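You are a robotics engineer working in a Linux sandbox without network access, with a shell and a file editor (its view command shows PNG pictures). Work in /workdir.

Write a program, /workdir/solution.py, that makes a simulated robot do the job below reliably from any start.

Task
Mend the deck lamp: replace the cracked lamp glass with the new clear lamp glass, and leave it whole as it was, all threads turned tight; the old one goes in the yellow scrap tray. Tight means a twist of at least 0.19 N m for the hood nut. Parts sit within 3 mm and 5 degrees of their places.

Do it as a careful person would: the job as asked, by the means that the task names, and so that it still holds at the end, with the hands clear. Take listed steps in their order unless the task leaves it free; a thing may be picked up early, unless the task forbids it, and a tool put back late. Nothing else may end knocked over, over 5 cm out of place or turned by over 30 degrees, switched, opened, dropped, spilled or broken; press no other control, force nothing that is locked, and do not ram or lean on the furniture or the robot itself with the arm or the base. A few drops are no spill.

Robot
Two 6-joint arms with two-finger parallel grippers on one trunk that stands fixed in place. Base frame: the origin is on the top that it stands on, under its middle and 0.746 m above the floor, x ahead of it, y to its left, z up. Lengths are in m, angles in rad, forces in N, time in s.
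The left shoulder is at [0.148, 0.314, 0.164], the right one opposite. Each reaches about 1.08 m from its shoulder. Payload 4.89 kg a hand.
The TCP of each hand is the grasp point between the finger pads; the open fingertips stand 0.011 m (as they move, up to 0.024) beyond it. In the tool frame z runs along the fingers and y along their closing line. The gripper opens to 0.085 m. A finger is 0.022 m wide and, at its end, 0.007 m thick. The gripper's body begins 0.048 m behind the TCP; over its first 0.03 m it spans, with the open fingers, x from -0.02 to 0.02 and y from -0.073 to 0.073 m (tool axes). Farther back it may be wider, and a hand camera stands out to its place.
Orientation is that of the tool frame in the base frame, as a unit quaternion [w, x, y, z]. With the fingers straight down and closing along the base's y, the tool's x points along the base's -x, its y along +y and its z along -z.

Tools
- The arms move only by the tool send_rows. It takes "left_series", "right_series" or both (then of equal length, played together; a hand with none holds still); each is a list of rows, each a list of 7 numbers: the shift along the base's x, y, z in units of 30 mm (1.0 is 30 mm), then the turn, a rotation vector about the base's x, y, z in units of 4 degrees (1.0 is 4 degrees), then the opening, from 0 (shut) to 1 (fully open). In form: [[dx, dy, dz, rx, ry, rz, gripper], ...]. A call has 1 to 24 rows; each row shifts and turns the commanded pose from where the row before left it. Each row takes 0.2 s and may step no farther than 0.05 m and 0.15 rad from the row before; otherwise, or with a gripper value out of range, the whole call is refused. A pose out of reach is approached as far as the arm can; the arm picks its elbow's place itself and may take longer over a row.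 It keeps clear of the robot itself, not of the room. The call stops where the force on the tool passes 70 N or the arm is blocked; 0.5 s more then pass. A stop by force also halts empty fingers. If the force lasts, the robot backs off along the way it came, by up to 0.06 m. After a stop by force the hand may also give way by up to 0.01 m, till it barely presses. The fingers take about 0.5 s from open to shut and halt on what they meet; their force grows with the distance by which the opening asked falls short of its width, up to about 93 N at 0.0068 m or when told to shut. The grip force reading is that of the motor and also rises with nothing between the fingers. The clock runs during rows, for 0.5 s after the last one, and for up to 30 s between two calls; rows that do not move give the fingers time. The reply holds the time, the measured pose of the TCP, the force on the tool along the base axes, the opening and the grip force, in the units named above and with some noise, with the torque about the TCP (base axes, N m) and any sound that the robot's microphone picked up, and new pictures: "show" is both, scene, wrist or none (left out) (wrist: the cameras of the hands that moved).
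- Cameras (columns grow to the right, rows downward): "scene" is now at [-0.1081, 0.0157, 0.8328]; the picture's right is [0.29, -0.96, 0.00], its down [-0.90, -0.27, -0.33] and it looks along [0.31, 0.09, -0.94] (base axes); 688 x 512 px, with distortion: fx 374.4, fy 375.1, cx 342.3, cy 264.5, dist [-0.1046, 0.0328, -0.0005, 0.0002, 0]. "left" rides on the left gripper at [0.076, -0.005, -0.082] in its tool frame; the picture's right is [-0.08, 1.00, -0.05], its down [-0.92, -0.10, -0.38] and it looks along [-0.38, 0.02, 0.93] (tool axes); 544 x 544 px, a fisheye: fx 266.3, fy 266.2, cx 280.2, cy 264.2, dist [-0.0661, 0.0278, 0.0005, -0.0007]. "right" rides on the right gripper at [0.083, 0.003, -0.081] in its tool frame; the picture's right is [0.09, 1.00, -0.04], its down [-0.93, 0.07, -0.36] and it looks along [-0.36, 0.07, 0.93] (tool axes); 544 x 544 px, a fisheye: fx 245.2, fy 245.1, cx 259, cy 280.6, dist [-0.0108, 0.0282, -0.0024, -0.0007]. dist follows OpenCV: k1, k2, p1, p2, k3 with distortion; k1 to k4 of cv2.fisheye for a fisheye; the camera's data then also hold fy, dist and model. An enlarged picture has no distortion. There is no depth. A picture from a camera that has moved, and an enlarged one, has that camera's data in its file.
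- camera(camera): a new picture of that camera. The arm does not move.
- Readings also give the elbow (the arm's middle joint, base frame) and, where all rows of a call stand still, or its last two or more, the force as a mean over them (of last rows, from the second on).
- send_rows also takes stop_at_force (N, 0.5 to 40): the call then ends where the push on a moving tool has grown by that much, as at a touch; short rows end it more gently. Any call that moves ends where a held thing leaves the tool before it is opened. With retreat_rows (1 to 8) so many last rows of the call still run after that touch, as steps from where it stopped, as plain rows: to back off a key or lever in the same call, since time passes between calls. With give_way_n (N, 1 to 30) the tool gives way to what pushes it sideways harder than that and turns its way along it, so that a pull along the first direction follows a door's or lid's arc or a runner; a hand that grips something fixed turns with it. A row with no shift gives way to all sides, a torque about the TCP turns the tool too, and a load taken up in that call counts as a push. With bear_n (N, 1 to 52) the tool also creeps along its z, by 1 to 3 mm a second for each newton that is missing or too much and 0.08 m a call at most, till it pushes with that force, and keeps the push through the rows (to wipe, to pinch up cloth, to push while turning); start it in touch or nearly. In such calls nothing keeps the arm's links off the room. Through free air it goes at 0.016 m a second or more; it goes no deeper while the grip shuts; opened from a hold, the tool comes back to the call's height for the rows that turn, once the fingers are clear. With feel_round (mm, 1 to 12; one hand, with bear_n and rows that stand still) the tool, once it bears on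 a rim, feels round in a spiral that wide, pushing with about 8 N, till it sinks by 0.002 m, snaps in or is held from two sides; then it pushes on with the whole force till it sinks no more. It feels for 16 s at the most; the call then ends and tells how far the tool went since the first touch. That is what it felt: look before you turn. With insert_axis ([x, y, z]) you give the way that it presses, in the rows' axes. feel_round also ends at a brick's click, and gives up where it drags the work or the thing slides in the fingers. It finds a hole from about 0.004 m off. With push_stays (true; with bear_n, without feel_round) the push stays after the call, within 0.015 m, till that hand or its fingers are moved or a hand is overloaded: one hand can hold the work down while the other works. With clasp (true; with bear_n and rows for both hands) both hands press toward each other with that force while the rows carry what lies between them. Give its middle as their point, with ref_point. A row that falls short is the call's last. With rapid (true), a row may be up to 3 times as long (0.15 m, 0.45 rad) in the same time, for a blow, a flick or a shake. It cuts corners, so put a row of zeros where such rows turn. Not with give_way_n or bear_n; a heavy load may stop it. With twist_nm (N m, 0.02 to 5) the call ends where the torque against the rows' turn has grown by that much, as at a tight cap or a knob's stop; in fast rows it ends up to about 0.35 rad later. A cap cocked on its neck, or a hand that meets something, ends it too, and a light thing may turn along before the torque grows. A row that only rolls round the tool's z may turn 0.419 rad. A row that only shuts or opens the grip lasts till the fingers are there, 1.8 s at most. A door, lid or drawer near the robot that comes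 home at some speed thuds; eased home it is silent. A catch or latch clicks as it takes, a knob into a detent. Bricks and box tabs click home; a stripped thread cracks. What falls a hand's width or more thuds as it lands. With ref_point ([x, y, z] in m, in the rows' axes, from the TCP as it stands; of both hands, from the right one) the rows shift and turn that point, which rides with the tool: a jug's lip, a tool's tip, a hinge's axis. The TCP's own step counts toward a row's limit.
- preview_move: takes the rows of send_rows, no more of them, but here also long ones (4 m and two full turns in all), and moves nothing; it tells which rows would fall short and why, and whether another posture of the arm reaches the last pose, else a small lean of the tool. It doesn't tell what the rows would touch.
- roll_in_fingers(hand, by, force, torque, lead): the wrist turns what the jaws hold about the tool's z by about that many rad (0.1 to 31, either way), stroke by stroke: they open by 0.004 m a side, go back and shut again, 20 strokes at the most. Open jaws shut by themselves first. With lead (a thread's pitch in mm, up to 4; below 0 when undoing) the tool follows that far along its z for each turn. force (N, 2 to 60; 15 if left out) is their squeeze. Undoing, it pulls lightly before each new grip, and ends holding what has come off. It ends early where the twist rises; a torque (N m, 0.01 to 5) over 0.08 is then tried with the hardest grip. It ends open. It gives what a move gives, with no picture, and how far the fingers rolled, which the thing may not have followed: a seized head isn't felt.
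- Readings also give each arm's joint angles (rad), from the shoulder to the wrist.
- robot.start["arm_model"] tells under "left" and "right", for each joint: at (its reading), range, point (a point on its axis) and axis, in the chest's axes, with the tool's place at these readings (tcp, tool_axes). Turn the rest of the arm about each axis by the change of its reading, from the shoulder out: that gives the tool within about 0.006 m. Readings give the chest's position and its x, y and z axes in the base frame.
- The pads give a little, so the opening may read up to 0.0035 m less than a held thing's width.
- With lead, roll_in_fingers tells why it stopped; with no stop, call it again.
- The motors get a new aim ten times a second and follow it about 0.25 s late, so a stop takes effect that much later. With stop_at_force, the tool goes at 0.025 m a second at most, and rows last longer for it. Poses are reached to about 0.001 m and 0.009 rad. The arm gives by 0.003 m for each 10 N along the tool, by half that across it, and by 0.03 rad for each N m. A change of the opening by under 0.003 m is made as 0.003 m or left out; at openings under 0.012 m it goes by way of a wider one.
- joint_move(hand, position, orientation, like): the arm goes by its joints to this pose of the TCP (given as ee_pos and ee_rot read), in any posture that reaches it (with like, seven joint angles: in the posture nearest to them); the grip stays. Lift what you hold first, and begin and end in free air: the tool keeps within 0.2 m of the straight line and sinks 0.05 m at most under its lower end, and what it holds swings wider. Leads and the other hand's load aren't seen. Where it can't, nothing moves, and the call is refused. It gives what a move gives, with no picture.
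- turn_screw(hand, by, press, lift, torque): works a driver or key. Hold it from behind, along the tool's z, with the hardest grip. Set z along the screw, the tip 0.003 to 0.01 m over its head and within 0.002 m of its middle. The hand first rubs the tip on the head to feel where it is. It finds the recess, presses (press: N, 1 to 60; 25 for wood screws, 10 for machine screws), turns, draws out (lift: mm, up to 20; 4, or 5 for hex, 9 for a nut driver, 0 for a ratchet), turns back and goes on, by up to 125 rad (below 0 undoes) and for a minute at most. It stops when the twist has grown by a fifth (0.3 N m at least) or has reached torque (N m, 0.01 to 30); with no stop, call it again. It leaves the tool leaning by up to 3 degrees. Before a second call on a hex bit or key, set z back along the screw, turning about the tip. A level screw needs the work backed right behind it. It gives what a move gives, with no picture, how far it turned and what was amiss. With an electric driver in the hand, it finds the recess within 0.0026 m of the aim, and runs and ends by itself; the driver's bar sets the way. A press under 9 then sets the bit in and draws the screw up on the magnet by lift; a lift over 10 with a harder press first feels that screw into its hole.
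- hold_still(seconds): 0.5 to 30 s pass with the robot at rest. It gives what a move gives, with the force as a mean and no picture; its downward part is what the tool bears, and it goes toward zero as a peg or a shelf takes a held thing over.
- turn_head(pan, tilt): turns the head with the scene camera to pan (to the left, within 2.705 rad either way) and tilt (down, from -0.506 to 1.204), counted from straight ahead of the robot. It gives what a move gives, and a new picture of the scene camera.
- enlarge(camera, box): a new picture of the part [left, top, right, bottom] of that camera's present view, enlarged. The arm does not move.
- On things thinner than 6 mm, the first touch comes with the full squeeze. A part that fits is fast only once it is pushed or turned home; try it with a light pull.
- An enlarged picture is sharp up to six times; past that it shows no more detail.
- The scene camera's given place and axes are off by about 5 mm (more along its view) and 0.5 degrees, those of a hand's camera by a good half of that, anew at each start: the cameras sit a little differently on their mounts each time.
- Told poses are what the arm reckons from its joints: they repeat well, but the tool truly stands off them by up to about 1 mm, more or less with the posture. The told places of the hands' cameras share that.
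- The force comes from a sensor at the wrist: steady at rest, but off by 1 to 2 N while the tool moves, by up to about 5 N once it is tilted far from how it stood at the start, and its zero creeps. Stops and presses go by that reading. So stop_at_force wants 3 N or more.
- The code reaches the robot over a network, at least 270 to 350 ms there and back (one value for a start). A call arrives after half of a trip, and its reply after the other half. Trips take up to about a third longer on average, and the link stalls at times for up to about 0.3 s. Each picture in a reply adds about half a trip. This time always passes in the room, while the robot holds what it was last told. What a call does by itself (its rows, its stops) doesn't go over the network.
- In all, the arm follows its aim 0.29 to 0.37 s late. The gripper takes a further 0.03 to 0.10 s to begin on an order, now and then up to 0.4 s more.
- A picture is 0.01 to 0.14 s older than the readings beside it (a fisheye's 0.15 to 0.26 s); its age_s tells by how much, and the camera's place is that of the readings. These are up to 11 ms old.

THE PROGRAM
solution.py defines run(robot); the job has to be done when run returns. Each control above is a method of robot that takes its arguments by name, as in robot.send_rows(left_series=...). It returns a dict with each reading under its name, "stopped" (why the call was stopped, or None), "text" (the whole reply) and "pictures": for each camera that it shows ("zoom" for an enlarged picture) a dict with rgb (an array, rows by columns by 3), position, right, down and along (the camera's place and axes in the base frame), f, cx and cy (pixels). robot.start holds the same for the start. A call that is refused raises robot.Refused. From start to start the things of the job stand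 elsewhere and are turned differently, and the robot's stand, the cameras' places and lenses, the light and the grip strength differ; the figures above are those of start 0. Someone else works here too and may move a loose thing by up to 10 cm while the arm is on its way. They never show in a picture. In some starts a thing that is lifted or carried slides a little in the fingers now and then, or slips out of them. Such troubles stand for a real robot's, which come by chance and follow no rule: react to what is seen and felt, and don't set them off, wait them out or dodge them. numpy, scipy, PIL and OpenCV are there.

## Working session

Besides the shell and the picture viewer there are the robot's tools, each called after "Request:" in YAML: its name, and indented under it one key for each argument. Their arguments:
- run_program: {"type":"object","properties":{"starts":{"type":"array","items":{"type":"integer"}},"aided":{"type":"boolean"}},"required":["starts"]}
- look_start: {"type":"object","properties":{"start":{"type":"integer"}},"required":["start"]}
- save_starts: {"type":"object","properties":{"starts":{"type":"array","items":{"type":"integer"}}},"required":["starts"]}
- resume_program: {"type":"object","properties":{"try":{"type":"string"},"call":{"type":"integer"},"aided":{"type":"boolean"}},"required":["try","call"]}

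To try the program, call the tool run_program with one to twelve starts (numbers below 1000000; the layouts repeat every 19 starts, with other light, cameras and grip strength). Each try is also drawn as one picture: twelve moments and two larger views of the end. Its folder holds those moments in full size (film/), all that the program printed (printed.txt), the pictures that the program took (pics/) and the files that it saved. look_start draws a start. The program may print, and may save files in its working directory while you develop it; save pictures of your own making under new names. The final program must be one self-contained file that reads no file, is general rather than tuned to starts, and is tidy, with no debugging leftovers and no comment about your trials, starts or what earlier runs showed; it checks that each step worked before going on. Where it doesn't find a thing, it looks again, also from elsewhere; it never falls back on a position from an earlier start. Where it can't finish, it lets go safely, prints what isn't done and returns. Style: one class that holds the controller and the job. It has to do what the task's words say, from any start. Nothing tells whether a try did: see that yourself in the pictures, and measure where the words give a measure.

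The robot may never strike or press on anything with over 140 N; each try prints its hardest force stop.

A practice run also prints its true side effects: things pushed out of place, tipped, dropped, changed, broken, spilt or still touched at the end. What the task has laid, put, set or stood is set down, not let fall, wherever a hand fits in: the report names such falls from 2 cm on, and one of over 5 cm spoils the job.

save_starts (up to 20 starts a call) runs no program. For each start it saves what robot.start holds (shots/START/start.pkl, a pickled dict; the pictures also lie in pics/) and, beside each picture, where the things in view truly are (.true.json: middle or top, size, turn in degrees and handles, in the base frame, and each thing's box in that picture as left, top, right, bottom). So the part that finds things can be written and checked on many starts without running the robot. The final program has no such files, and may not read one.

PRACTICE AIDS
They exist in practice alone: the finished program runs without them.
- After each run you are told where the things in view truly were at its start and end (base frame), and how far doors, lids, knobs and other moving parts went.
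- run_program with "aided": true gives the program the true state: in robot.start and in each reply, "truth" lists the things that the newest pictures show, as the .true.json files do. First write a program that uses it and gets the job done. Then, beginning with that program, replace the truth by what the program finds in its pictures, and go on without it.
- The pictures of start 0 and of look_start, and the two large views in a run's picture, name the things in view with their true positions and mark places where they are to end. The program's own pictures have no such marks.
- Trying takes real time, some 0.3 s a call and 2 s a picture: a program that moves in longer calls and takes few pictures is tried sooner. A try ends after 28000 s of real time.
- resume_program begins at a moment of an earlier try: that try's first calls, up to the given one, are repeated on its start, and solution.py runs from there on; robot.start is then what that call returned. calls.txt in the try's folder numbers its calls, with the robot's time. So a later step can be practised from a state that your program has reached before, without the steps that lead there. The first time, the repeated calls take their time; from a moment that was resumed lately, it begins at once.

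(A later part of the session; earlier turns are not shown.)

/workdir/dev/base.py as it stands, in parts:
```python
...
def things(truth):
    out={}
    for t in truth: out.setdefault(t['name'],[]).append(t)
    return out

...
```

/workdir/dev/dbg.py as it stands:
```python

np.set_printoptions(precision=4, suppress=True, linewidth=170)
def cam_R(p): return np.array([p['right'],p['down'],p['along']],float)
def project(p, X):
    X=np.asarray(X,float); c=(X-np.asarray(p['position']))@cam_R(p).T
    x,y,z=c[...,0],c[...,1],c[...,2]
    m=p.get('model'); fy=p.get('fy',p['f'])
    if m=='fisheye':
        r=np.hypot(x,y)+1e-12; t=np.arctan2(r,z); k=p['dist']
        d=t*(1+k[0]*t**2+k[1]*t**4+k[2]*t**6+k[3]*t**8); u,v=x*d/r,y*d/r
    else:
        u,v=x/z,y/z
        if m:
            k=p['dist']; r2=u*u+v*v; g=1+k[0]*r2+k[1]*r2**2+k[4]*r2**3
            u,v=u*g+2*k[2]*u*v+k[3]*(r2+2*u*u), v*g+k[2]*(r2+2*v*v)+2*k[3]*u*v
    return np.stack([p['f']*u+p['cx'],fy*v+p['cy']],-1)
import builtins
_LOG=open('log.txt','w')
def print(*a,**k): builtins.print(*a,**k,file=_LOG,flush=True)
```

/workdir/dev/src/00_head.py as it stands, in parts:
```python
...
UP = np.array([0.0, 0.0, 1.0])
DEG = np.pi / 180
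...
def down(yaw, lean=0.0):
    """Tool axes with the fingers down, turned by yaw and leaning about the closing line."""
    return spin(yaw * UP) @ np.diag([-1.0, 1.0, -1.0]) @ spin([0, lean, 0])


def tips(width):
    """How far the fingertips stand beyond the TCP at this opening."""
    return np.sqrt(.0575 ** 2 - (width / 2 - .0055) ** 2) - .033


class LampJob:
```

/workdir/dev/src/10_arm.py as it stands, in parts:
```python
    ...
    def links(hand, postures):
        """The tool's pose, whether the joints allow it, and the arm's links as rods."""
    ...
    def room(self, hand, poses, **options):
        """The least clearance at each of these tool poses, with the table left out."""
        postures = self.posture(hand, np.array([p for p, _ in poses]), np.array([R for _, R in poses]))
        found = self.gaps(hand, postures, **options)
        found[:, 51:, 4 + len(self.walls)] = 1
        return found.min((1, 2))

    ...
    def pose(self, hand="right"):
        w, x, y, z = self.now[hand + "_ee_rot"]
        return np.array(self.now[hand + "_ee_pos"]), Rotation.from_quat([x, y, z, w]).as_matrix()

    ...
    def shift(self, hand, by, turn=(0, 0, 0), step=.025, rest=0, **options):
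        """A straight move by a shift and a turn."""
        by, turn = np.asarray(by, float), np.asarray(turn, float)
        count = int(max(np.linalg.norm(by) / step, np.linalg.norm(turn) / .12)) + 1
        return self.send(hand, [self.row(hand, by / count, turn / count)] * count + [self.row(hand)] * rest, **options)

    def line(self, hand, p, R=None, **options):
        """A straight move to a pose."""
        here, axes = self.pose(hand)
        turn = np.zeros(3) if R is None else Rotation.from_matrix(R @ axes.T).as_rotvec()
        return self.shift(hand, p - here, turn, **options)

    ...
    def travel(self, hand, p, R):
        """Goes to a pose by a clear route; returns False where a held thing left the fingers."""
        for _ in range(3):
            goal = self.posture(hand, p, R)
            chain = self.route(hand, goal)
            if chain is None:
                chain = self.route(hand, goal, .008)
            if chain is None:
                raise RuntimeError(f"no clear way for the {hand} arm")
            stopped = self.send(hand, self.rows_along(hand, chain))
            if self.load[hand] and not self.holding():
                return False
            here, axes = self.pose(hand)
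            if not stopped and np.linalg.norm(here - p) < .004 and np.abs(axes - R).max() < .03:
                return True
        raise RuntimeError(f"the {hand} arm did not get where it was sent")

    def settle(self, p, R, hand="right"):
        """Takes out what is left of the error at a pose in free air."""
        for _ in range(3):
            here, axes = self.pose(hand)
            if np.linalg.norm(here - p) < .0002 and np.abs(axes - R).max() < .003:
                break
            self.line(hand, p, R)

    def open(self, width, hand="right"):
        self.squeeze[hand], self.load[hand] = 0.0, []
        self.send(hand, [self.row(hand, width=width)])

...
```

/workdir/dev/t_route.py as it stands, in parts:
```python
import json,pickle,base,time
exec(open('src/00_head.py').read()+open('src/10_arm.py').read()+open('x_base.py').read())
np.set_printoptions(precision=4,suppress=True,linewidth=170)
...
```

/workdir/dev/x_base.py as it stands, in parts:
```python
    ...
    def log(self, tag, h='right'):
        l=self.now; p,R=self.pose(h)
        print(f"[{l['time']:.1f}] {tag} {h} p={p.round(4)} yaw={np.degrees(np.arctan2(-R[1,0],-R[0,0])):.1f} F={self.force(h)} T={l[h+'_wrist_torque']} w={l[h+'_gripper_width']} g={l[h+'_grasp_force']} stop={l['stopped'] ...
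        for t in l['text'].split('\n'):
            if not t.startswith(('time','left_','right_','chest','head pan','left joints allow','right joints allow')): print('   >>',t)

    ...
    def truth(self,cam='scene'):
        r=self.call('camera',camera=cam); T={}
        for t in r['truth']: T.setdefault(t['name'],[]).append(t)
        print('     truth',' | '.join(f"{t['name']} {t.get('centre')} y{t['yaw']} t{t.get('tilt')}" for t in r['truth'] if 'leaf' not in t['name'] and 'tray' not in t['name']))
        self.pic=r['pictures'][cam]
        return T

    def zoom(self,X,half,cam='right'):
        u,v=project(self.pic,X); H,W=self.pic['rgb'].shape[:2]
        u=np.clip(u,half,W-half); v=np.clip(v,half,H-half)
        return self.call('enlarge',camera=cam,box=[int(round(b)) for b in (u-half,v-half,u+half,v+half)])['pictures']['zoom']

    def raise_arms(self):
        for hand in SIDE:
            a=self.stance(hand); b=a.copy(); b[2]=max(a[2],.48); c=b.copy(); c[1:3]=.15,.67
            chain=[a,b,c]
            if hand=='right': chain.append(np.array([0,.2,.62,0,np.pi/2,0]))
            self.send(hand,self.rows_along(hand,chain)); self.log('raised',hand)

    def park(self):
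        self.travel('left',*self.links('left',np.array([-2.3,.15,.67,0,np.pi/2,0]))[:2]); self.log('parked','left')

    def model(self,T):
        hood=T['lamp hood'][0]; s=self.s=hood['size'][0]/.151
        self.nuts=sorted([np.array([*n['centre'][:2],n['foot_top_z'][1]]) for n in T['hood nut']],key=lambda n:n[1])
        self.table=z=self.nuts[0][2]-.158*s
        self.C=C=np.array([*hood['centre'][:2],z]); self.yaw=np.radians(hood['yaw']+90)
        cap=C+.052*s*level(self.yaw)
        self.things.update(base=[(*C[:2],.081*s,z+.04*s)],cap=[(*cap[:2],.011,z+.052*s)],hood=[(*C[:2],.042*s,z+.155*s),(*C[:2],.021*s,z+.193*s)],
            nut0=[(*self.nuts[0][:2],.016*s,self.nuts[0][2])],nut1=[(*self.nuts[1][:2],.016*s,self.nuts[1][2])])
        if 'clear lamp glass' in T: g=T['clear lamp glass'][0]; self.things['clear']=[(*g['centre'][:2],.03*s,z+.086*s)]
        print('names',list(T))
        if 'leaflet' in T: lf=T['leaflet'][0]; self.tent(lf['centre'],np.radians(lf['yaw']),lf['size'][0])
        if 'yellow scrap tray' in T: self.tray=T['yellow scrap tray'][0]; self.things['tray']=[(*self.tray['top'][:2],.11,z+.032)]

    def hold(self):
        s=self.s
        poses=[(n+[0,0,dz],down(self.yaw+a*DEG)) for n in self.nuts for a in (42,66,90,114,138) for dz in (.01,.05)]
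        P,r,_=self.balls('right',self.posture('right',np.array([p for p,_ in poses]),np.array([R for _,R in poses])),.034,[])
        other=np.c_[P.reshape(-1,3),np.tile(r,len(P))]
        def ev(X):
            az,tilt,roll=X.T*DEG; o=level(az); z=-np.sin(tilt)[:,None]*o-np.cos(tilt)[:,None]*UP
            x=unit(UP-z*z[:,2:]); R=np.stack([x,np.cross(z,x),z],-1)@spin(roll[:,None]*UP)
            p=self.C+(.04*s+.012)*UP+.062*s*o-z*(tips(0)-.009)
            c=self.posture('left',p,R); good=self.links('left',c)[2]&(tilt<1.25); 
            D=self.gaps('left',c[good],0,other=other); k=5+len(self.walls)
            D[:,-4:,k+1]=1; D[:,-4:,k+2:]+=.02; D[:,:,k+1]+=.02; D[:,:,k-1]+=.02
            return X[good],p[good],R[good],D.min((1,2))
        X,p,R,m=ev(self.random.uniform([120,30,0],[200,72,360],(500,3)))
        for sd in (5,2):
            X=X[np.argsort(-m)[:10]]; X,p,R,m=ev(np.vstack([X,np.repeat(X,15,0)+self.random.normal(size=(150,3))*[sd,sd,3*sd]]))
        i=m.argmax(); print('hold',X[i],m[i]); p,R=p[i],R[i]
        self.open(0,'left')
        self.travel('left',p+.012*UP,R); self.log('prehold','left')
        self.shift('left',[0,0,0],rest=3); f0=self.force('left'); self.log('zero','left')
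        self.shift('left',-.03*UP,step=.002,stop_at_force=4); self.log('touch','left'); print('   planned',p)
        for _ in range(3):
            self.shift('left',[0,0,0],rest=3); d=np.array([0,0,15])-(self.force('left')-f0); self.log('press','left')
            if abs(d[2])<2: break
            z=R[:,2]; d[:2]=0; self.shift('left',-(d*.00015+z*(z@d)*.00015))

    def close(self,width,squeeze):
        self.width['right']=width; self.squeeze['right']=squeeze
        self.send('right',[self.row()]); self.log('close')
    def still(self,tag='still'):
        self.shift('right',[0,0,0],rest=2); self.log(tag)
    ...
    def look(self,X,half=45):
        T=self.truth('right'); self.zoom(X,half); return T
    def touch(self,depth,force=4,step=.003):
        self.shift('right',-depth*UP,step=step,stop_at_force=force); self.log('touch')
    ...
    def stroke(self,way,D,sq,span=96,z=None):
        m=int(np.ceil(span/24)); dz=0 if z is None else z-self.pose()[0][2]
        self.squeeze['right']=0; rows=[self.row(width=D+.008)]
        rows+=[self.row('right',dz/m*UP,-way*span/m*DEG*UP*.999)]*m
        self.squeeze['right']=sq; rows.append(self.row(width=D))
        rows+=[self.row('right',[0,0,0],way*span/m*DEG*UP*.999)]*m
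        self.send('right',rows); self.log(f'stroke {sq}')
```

View /workdir/v/a.png

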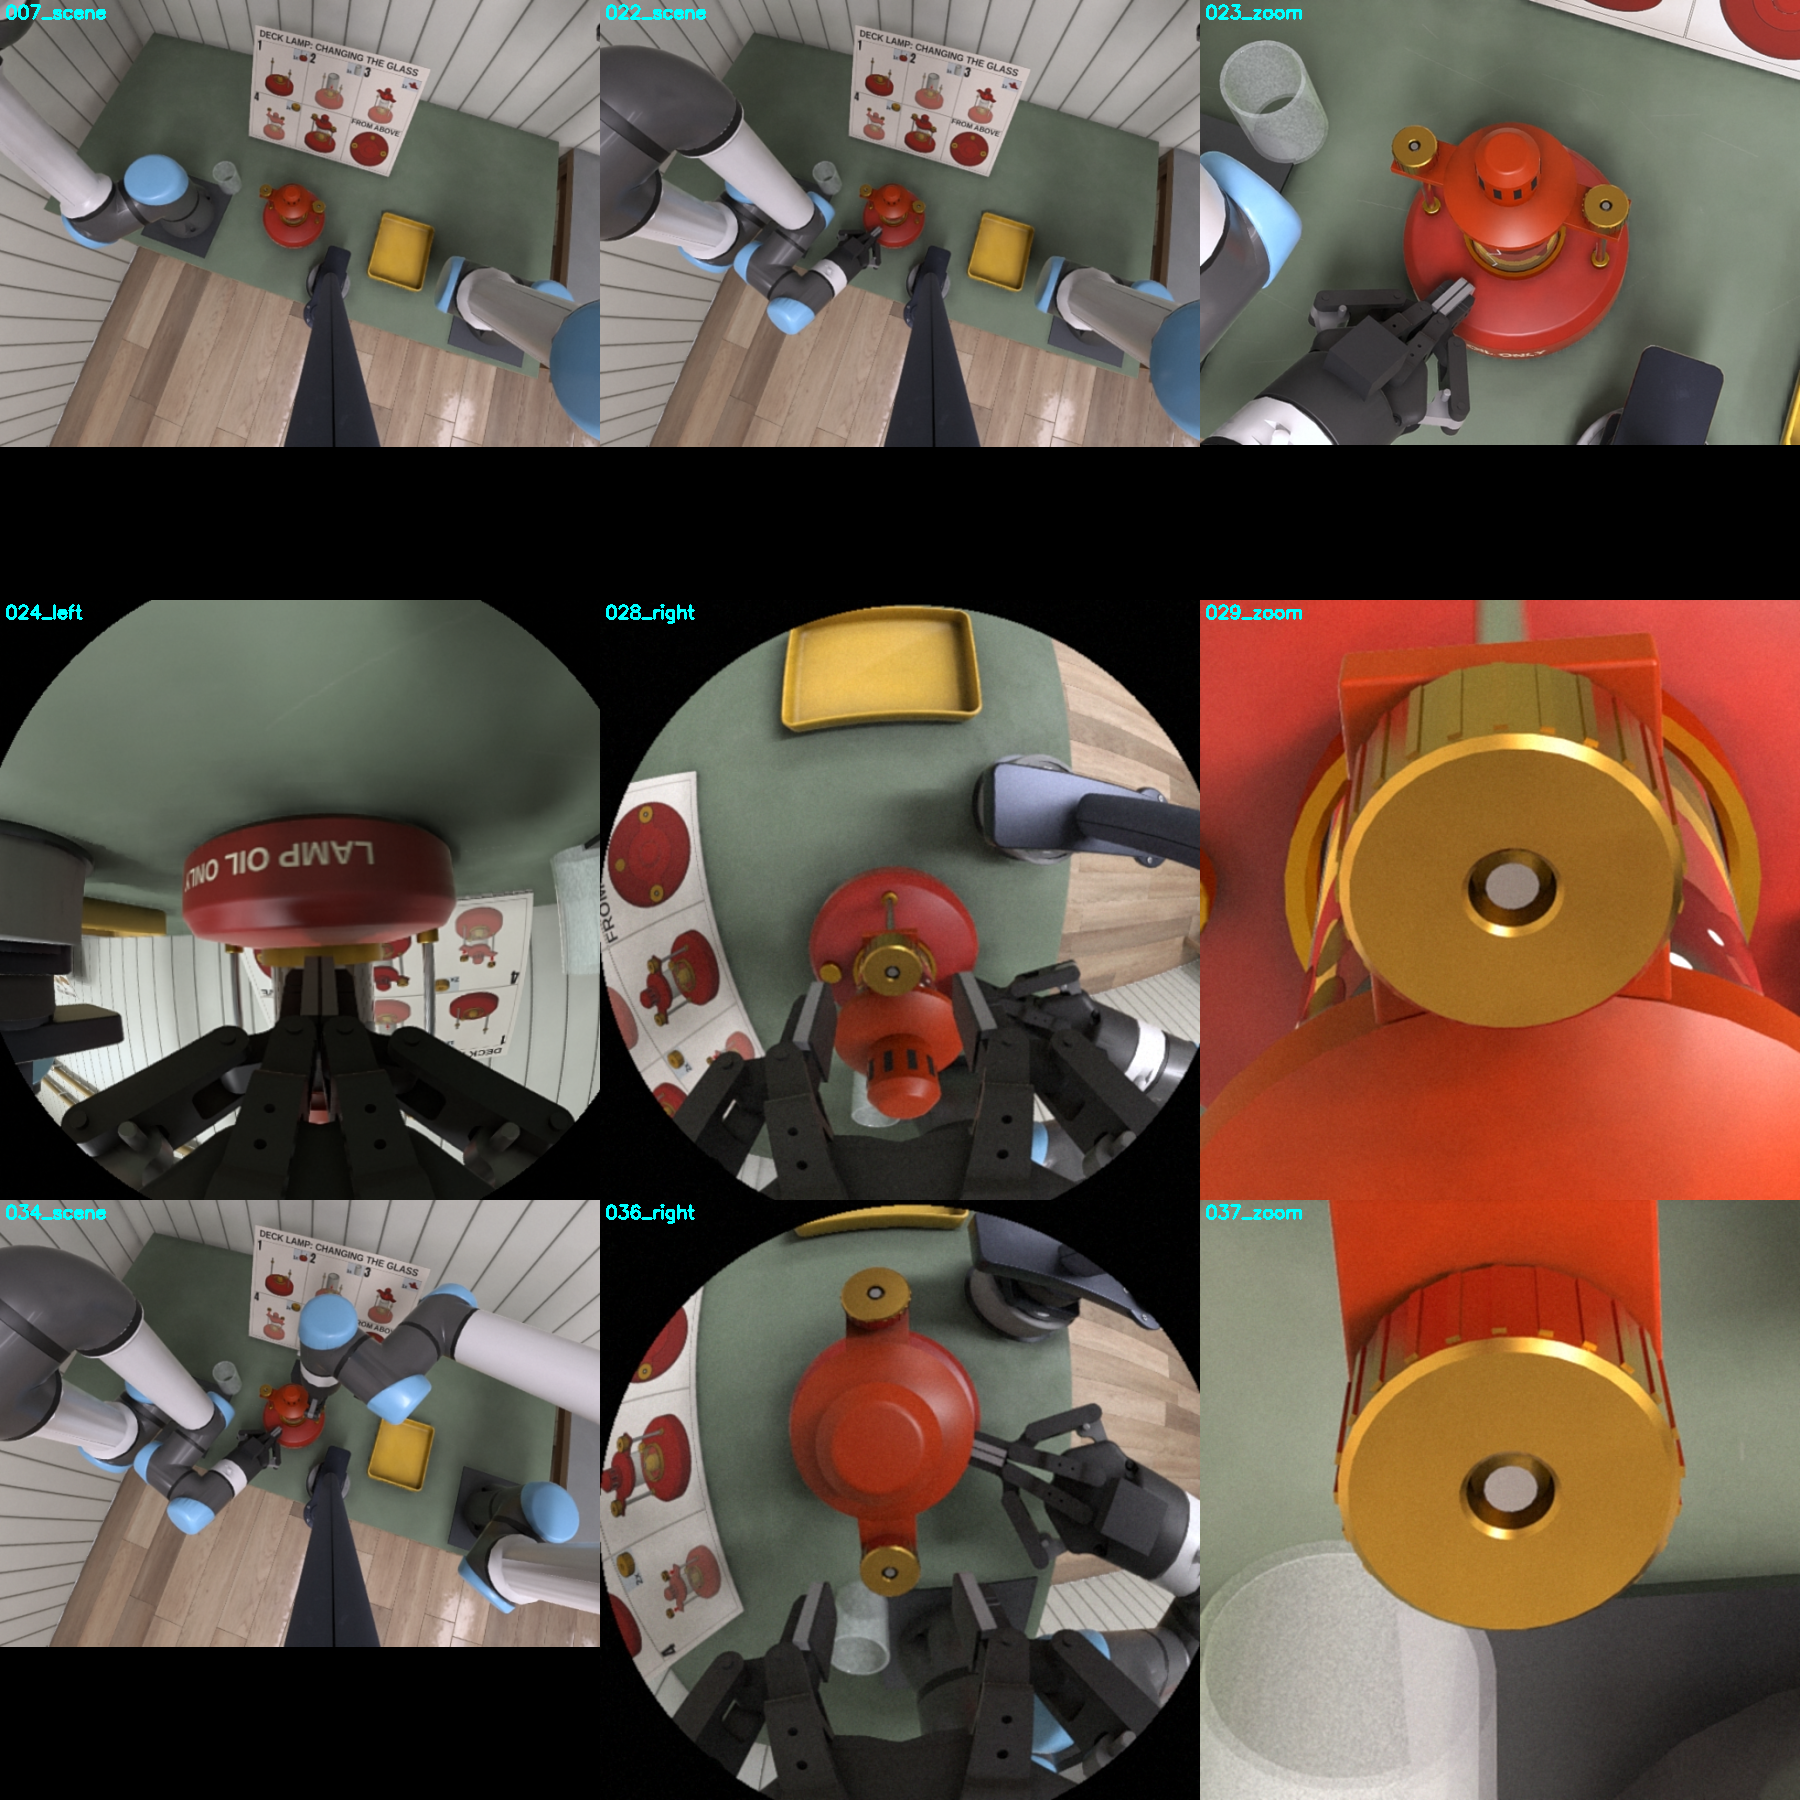

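```bash
cd /workdir/dev && python3 - <<'E'
s=open('x_base.py').read()
s=s.replace("z+.04*s)],cap=[(*cap[:2],.011,z+.052*s)]","z+.047*s)],cap=[(*cap[:2],.011,z+.058*s)]")
s=s.replace("p=self.C+(.04*s+.012)*UP+.062*s*o","p=self.C+(.047*s+.012)*UP+.058*s*o")
s=s.replace("np.array([0,0,15])","np.array([0,0,23])").replace("for _ in range(3):\n            self.shift('left'","for _ in range(4):\n            self.shift('left'")
s=s.replace("        print('names',list(T))\n","        T=dict(T,**{t['name']:[t] for t in self.robot.start['truth'] if t['name']=='leaflet'}); print('names',list(T))\n")
open('x_base.py','w').write(s)
E
cat > x5.py <<'E'
    def best(self,points,yaws,**k):
        r=[self.room('right',[(p,down(y)) for p in points],**k).min() for y in yaws]
        r=np.minimum(r,.03)-.001*np.arange(len(r))/len(r); print('best',np.degrees(yaws[r.argmax()]),r.max())
        return down(yaws[r.argmax()])
    def spot(self,r,h,R,width):
        G=np.array([(x,y,self.table) for x in np.arange(.08,.38,.015) for y in np.arange(-.3,.2,.015)])
        P=np.array([q for g in self.things.values() for q in g])
        ok=((cdist(G[:,:2],P[:,:2])-P[:,2]).min(1)>r+.03)&((G@self.leaflet[:,:3].T-self.leaflet[:,3]).max(1)>r+.03)
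        G=G[ok]; G=G[self.room('right',[(g+h*UP,R) for g in G],width=width,load=[])>.025]
        g=G[np.linalg.norm(G-self.C,axis=1).argmin()]; print('spot',g); return g
    def where(self,name,near,cam='right'):
        T=self.truth(cam)
        t=min(T[name],key=lambda t:np.linalg.norm(np.array(t['centre'])-near))
        return np.array([*t['centre'][:2],t['foot_top_z'][1]])
    def others(self):
        self.truth('scene'); self.zoom(self.C+.08*UP,60,'scene'); self.truth('left')
    def job(self):
        self.raise_arms()
        self.model(self.truth())
        self.park()
        self.model(self.truth())
        self.hold()
        s=self.s; D=.028*s; R90=down(self.yaw+np.pi/2); spots=[]
        for k,n in enumerate(self.nuts):
            self.open(D+.012)
            self.travel('right',n+.04*UP,R90); self.log('hover')
            n=self.nuts[k]=self.where('hood nut',n); self.zoom(n,45)
            g=n+(tips(D)+.003-.015*s)*UP
            self.line('right',g+.03*UP,down(self.yaw+138*DEG)); self.line('right',g,stop_at_force=8); self.settle(g,down(self.yaw+138*DEG))
            self.stroke(1,D,.02,z=g[2]); self.truth('right')
            for i in range(27):
                self.stroke(1,D,.003,z=g[2]+min(i,23)*.00025)
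                if i%6==0: self.look(n+i*.00025*UP)
            self.open(D+.008); self.shift('right',[0,0,0],-48*DEG*UP); self.look(n+.006*UP)
            self.close(D,.005); self.look(n+.006*UP)
            self.shift('right',.02*UP,step=.003,stop_at_force=4); self.log('lift'); self.load['right']=[(0,0,.015,.018)]
            self.look(self.pose()[0]-.012*UP); self.things.pop(f'nut{k}'); self.things[f'post{k}']=[(*n[:2],.016,n[2])]
            spot=self.spot(.015,.025,R90,.05); spots.append(spot)
            self.travel('right',spot+.045*UP,R90); self.log('spot'); self.look(self.pose()[0]-.012*UP)
            self.touch(.035); self.open(D+.015); self.shift('right',.04*UP); self.look(spot+.015*UP)
            self.things[f'nut{k}']=[(*spot[:2],.016,self.table+.015)]
        for n in self.nuts:
            self.travel('right',n+.04*UP,R90); self.look(n-.01*UP)
        # hood
        H=.042*s; top=self.where('lamp hood',self.C); self.open(H+.016)
        RH=self.best([top+.003*UP],[self.yaw+np.pi,self.yaw],skip=['hood'])
        self.travel('right',top+.04*UP,RH); self.look(top,70); [self.zoom(n-.01*UP,45) for n in self.nuts]
        self.line('right',top+.002*UP,stop_at_force=8); self.settle(top+.002*UP,RH); self.still(); self.close(H,.006); self.still()
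        self.look(top,90); [self.zoom(n-.01*UP,45) for n in self.nuts]
        self.shift('right',.025*UP,step=.003,stop_at_force=12); self.log('lift hood'); self.still()
        self.look(top,90); [self.zoom(n+.01*UP,45) for n in self.nuts]; self.others()
        self.shift('right',.025*UP); self.others()
        self.load['right']=[(0,0,.04*s,.04*s),(0,.06*s,.055*s,.018),(0,-.06*s,.055*s,.018)]
        self.things.pop('hood'); self.things['glass']=[(*self.C[:2],.03*s,self.table+.136*s)]
        hs=self.spot(.076*s,.066*s,RH,H+.02)
        self.travel('right',hs+(.066*s+.025)*UP,RH); self.log('hood spot'); self.touch(.04); self.open(H+.016); self.shift('right',.04*UP); self.look(hs+.05*UP,110)
        self.things['hood']=[(*hs[:2],.076*s,self.table+.03),(*hs[:2],.021*s,self.table+.064*s)]
        # cracked glass
        G=.06*s; self.open(G+.02); top=self.C+.136*s*UP
        self.travel('right',top+.06*UP,R90); top=self.where('cracked lamp glass',top); self.zoom(top,80); [self.zoom(n-.01*UP,45) for n in self.nuts]; self.others()
        self.line('right',top+.03*UP); self.look(top,90)
        self.line('right',top-.008*UP,stop_at_force=6); self.log('down'); self.still(); self.close(G,.004); self.still(); self.look(top,120)
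        self.shift('right',.02*UP,step=.003,stop_at_force=12); self.log('lift glass'); self.still(); self.others()
        self.shift('right',.07*UP,step=.006,stop_at_force=6); self.log('lift glass'); self.look(top+.09*UP,120); self.others()
        self.load['right']=[(0,0,z,.032*s) for z in (.01,.03,.05,.06)]; self.things['glass']=[(*self.C[:2],.02,self.table+.1*s)]
        t=np.array(self.tray['top']); tr=self.things.pop('tray')
        R=self.best([t+.08*UP,t+.12*UP],np.radians([90,120,60,150,30,180,0]))
        self.travel('right',t+.125*UP,R); self.touch(.06); self.open(G+.02); self.shift('right',.05*UP); self.look(t+.08*UP,100); self.things['tray']=tr+[(*t[:2],.03,t[2]+.086)]
        self.travel('right',self.C+.17*UP,R90); self.look(self.C+.05*UP,60); self.line('right',self.C+.135*UP); self.look(self.C+.05*UP,70); self.line('right',self.C+.2*UP)
        self.travel('right',*self.links('right',np.array([0,.2,.62,0,np.pi/2,0]))[:2]); self.others()
        self.shift('left',.015*UP); self.park(); self.others()
        # clear glass
        c=self.where('clear lamp glass',self.C,'scene'); self.things['clear']=[(*c[:2],.03*s,c[2])]
        R=self.best([c-.008*UP,c+.05*UP],np.radians([90,105,75,120,60,135,45,150,30,180,0]),skip=['clear'])
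        self.travel('right',c+.05*UP,R); c=self.where('clear lamp glass',c); self.zoom(c,90)
        self.line('right',c+.03*UP); self.look(c,100)
        self.line('right',c-.008*UP,stop_at_force=6); self.log('down'); self.close(G,.004); self.still(); self.look(c,120)
        self.shift('right',.03*UP); self.still(); self.look(c+.03*UP,120); self.things.pop('clear')
        self.load['right']=[(0,0,z,.032*s) for z in (.01,.03,.05,.06)]
        self.travel('right',top+.085*UP,R90); self.look(top+.093*UP,120); print('MARK glass')
        self.line('right',top+.012*UP,stop_at_force=4); self.log('near'); self.look(top+.02*UP,120); self.zoom(self.C+.06*UP,70)
        self.touch(.03); self.still(); self.look(top,120); self.open(G+.02); self.shift('right',.05*UP); self.look(top,90)
        self.things['glass']=[(*self.C[:2],.03*s,self.table+.136*s)]
        self.open(H+.016); self.travel('right',hs+.11*UP,RH)
        self.hold()
        h=self.where('lamp hood',hs); self.line('right',h+.002*UP,stop_at_force=8); self.settle(h+.002*UP,RH); self.close(H,.006); self.shift('right',.03*UP); self.look(h+.01*UP,170)
        self.load['right']=[(0,0,.04*s,.04*s),(0,.06*s,.055*s,.018),(0,-.06*s,.055*s,.018)]; self.things.pop('hood')
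        top=np.array([*top[:2],self.table+.193*s])
        self.travel('right',top+.045*UP,RH); self.settle(top+.03*UP,RH); self.look(top,170); [self.zoom(n+.01*UP,45) for n in self.nuts]; print('MARK hood')
        self.touch(.035); self.still(); self.look(top,170); [self.zoom(n-.01*UP,45) for n in self.nuts]; self.others()
        self.open(H+.016); self.shift('right',.04*UP); self.look(top,170); [self.zoom(n-.01*UP,45) for n in self.nuts]
        self.things['hood']=[(*top[:2],.042*s,self.table+.155*s),(*top[:2],.021*s,top[2])]
        for k,n in enumerate(self.nuts[:1]):
            self.open(D+.012); self.travel('right',spots[k]+.055*UP,R90); q=self.where('hood nut',spots[k]); self.zoom(q,45)
            g=q+(tips(D)+.003-.015*s)*UP; self.line('right',g,stop_at_force=8); self.close(D,.005); self.shift('right',.03*UP); self.look(q+.03*UP,60)
            self.load['right']=[(0,0,.015,.018)]; self.things.pop(f'nut{k}')
            g=n+(tips(D)+.003-.015*s)*UP
            self.travel('right',g+.035*UP,R90); self.settle(g+.018*UP,R90); self.look(n+.015*UP,70); print('MARK nut',g)
            self.touch(.02,3,.001); self.still(); self.look(n+.006*UP,60); self.open(D+.008); self.look(n+.006*UP,60)
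            self.shift('right',[0,0,0],-48*DEG*UP)
            for i in range(18):
                self.stroke(-1,D,.003,z=g[2]+(22-i)*.00025)
                if i%3==0: self.look(n+(22-i)*.00025*UP)

def run(robot):
    LampJob(robot).job()
E
cat src/00_head.py src/10_arm.py x_base.py x5.py dbg.py > ../solution.py; python3 -m py_compile ../solution.py; for k in 1 2 3 5 7 8 10 11 12 14 17 18; do python3 - <<E
import json
T=json.load(open('/workdir/shots/$k/pics/000_scene.true.json'))['things']
print($k,[(t['name'][:7],t.get('centre',t.get('top'))[:2]) for t in T if 'nut' not in t['name'] and 'crack' not in t['name']])
E
done
```

```text
1 [('clear l', [0.157, 0.331]), ('lamp ho', [0.164, 0.126]), ('yellow ', [0.168, -0.135]), ('leaflet', [0.491, 0.193]), ('deck la', [0.164, 0.126])]
2 [('clear l', [0.262, 0.318]), ('lamp ho', [0.137, 0.129]), ('yellow ', [0.177, -0.057]), ('leaflet', [0.427, 0.07])]
3 [('clear l', [0.142, 0.208]), ('lamp ho', [0.137, 0.054]), ('yellow ', [0.095, -0.238]), ('leaflet', [0.476, 0.133])]
5 [('clear l', [0.076, 0.186]), ('lamp ho', [0.142, 0.046]), ('yellow ', [0.124, -0.188]), ('leaflet', [0.372, 0.068])]
7 [('clear l', [0.075, 0.229]), ('lamp ho', [0.138, 0.04]), ('yellow ', [0.057, -0.234])]
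8 [('clear l', [0.116, 0.224]), ('lamp ho', [0.139, 0.039]), ('yellow ', [0.08, -0.248]), ('leaflet', [0.468, 0.081])]
10 [('clear l', [0.237, 0.158]), ('lamp ho', [0.151, 0.033]), ('yellow ', [0.109, -0.202]), ('leaflet', [0.437, 0.025])]
11 [('clear l', [0.199, 0.217]), ('lamp ho', [0.15, 0.027]), ('yellow ', [0.115, -0.228]), ('leaflet', [0.386, 0.059])]
12 [('clear l', [0.107, 0.297]), ('lamp ho', [0.136, 0.151]), ('yellow ', [0.089, -0.147]), ('leaflet', [0.47, 0.209]), ('deck la', [0.136, 0.151])]
14 [('clear l', [0.082, 0.29]), ('lamp ho', [0.14, 0.143]), ('yellow ', [0.166, -0.035]), ('leaflet', [0.425, 0.096]), ('scrap t', [0.166, -0.035]), ('deck la', [0.14, 0.143])]
17 [('clear l', [0.211, 0.318]), ('lamp ho', [0.156, 0.121]), ('yellow ', [0.135, -0.168]), ('leaflet', [0.454, 0.099])]
18 [('clear l', [0.196, 0.318]), ('lamp ho', [0.142, 0.121]), ('yellow ', [0.121, -0.168]), ('leaflet', [0.44, 0.1])]
```

Request:
run_program:
  starts: [1,3,10,17]
  aided: true

```text
start 1: the program crashed; ended at 606 s after 344 calls; force stops 0; side effects: dl tank is still touched; picture: runs/019_start1/film.png
truly, at the start (base frame, m): clear lamp glass middle [0.157, 0.331, 0.039], turned -136.0 degrees; lamp hood middle [0.164, 0.126, 0.151], turned -96.0 degrees; hood nut middle [0.171, 0.185, 0.14], turned -96.0 degrees; hood nut middle [0.157, 0.067, 0.14], turned -96.0 degrees; cracked lamp glass middle [0.164, 0.126, 0.086], turned -96.0 degrees; yellow scrap tray top [0.168, -0.135, 0.002], turned -78.0 degrees; leaflet middle [0.491, 0.193, 0.133], turned -100.0 degrees; deck lamp middle [0.164, 0.126, 0.072], turned -96.0 degrees
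truly, at the end (base frame, m): clear lamp glass middle [0.17, 0.124, 0.086], turned 129.0 degrees; lamp hood middle [0.171, 0.124, 0.151], turned -98.0 degrees; hood nut middle [0.305, 0.196, 0.005], turned 66.0 degrees; hood nut middle [0.15, 0.071, 0.145], turned 64.0 degrees; cracked lamp glass middle [0.169, -0.135, 0.043], turned -91.0 degrees; yellow scrap tray top [0.168, -0.135, 0.002], turned -78.0 degrees; deck lamp middle [0.17, 0.123, 0.072], turned -97.0 degrees; scrap tray middle [0.168, -0.135, 0.012], turned -78.0 degrees; leaflet middle [0.491, 0.193, 0.133], turned -100.0 degrees
Traceback (most recent call last):
  File "solution.py", line 483, in run
    LampJob(robot).job()
    ~~~~~~~~~~~~~~~~~~^^
  File "solution.py", line 479, in job
    self.stroke(-1,D,.003,z=g[2]+(22-i)*.00025)
    ~~~~~~~~~~~^^^^^^^^^^^^^^^^^^^^^^^^^^^^^^^^
  File "solution.py", line 377, in stroke
    self.send('right',rows); self.log(f'stroke {sq}')
    ~~~~~~~~~^^^^^^^^^^^^^^
  File "solution.py", line 201, in send
    stopped = self.call("send_rows", **{hand + "_series": rows[i:i + 24]}, show="none", **options)["stopped"]
              ~~~~~~~~~^^^^^^^^^^^^^^^^^^^^^^^^^^^^^^^^^^^^^^^^^^^^^^^^^^^^^^^^^^^^^^^^^^^^^^^^^^^
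  File "solution.py", line 176, in call
    reply = getattr(self.robot, name)(**arguments)
Refused: row 2 steps farther than a row can; nothing moved

start 3: the program crashed; ended at 29 s after 10 calls; force stops 0; side effects: none; picture: runs/019_start3/film.png
truly, at the start (base frame, m): clear lamp glass middle [0.142, 0.208, 0.04], turned -124.0 degrees; lamp hood middle [0.137, 0.054, 0.154], turned -91.0 degrees; hood nut middle [0.138, 0.115, 0.143], turned -91.0 degrees; hood nut middle [0.137, -0.006, 0.143], turned -91.0 degrees; cracked lamp glass middle [0.137, 0.054, 0.088], turned -91.0 degrees; yellow scrap tray top [0.095, -0.238, 0.003], turned -105.0 degrees; leaflet middle [0.476, 0.133, 0.123], turned -91.0 degrees
truly, at the end (base frame, m): clear lamp glass middle [0.142, 0.208, 0.04], turned -124.0 degrees; lamp hood middle [0.137, 0.054, 0.154], turned -91.0 degrees; hood nut middle [0.138, 0.115, 0.143], turned -91.0 degrees; hood nut middle [0.137, -0.006, 0.143], turned -91.0 degrees; cracked lamp glass middle [0.137, 0.054, 0.088], turned -91.0 degrees; yellow scrap tray top [0.095, -0.238, 0.003], turned -105.0 degrees; deck lamp middle [0.137, 0.054, 0.074], turned -91.0 degrees; scrap tray middle [0.095, -0.238, 0.014], turned -105.0 degrees; leaflet middle [0.476, 0.133, 0.123], turned -91.0 degrees
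Traceback (most recent call last):
  File "solution.py", line 483, in run
    LampJob(robot).job()
    ~~~~~~~~~~~~~~~~~~^^
  File "solution.py", line 399, in job
    self.hold()
    ~~~~~~~~~^^
  File "solution.py", line 338, in hold
    self.travel('left',p+.012*UP,R); self.log('prehold','left')
    ~~~~~~~~~~~^^^^^^^^^^^^^^^^^^^^
  File "solution.py", line 246, in travel
    raise RuntimeError(f"the {hand} arm did not get where it was sent")
RuntimeError: the left arm did not get where it was sent

start 10: the program crashed; ended at 391 s after 188 calls; force stops 0; side effects: dl hood is still touched; picture: runs/019_start10/film.png
truly, at the start (base frame, m): clear lamp glass middle [0.237, 0.158, 0.037], turned -116.0 degrees; lamp hood middle [0.151, 0.033, 0.14], turned -96.0 degrees; hood nut middle [0.156, 0.087, 0.13], turned -96.0 degrees; hood nut middle [0.145, -0.022, 0.13], turned -96.0 degrees; cracked lamp glass middle [0.151, 0.033, 0.08], turned -96.0 degrees; yellow scrap tray top [0.109, -0.202, 0.003], turned -128.0 degrees; leaflet middle [0.437, 0.025, 0.129], turned -107.0 degrees
truly, at the end (base frame, m): clear lamp glass middle [0.237, 0.158, 0.037], turned -116.0 degrees; lamp hood middle [0.151, 0.033, 0.189], turned -95.0 degrees; hood nut middle [0.365, -0.285, 0.006], turned 72.0 degrees; hood nut middle [0.29, -0.255, 0.006], turned 65.0 degrees; cracked lamp glass middle [0.151, 0.033, 0.08], turned -95.0 degrees; yellow scrap tray top [0.109, -0.202, 0.003], turned -128.0 degrees; deck lamp middle [0.151, 0.033, 0.067], turned -95.0 degrees; scrap tray middle [0.109, -0.202, 0.014], turned -128.0 degrees; leaflet middle [0.437, 0.025, 0.129], turned -107.0 degrees
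Traceback (most recent call last):
  File "solution.py", line 483, in run
    LampJob(robot).job()
    ~~~~~~~~~~~~~~~~~~^^
  File "solution.py", line 432, in job
    hs=self.spot(.076*s,.066*s,RH,H+.02)
  File "solution.py", line 387, in spot
    g=G[np.linalg.norm(G-self.C,axis=1).argmin()]; print('spot',g); return g
        ~~~~~~~~~~~~~~~~~~~~~~~~~~~~~~~~~~~~~~^^
ValueError: attempt to get argmin of an empty sequence

start 17: the program crashed; ended at 558 s after 344 calls; force stops 0; side effects: dl tank is still touched; picture: runs/019_start17/film.png
truly, at the start (base frame, m): clear lamp glass middle [0.211, 0.318, 0.036], turned -94.0 degrees; lamp hood middle [0.156, 0.121, 0.154], turned -94.0 degrees; hood nut middle [0.161, 0.183, 0.143], turned -94.0 degrees; hood nut middle [0.152, 0.059, 0.143], turned -94.0 degrees; cracked lamp glass middle [0.156, 0.121, 0.086], turned -94.0 degrees; yellow scrap tray top [0.135, -0.168, -0.003], turned -94.0 degrees; leaflet middle [0.454, 0.099, 0.123], turned -94.0 degrees
truly, at the end (base frame, m): clear lamp glass middle [0.158, 0.123, 0.085], turned -98.0 degrees; lamp hood middle [0.159, 0.125, 0.174], turned -89.0 degrees; hood nut middle [0.275, -0.057, 0.001], turned 95.0 degrees; hood nut middle [0.152, 0.059, 0.163], turned 78.0 degrees; cracked lamp glass middle [0.136, -0.168, 0.04], turned -90.0 degrees; yellow scrap tray top [0.135, -0.168, -0.003], turned -94.0 degrees; deck lamp middle [0.159, 0.124, 0.071], turned -93.0 degrees; scrap tray middle [0.135, -0.168, 0.007], turned -94.0 degrees; leaflet middle [0.454, 0.099, 0.123], turned -94.0 degrees
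Traceback (most recent call last):
  File "solution.py", line 483, in run
    LampJob(robot).job()
    ~~~~~~~~~~~~~~~~~~^^
  File "solution.py", line 479, in job
    self.stroke(-1,D,.003,z=g[2]+(22-i)*.00025)
    ~~~~~~~~~~~^^^^^^^^^^^^^^^^^^^^^^^^^^^^^^^^
  File "solution.py", line 377, in stroke
    self.send('right',rows); self.log(f'stroke {sq}')
    ~~~~~~~~~^^^^^^^^^^^^^^
  File "solution.py", line 201, in send
    stopped = self.call("send_rows", **{hand + "_series": rows[i:i + 24]}, show="none", **options)["stopped"]
              ~~~~~~~~~^^^^^^^^^^^^^^^^^^^^^^^^^^^^^^^^^^^^^^^^^^^^^^^^^^^^^^^^^^^^^^^^^^^^^^^^^^^
  File "solution.py", line 176, in call
    reply = getattr(self.robot, name)(**arguments)
Refused: row 2 steps farther than a row can; nothing moved
```

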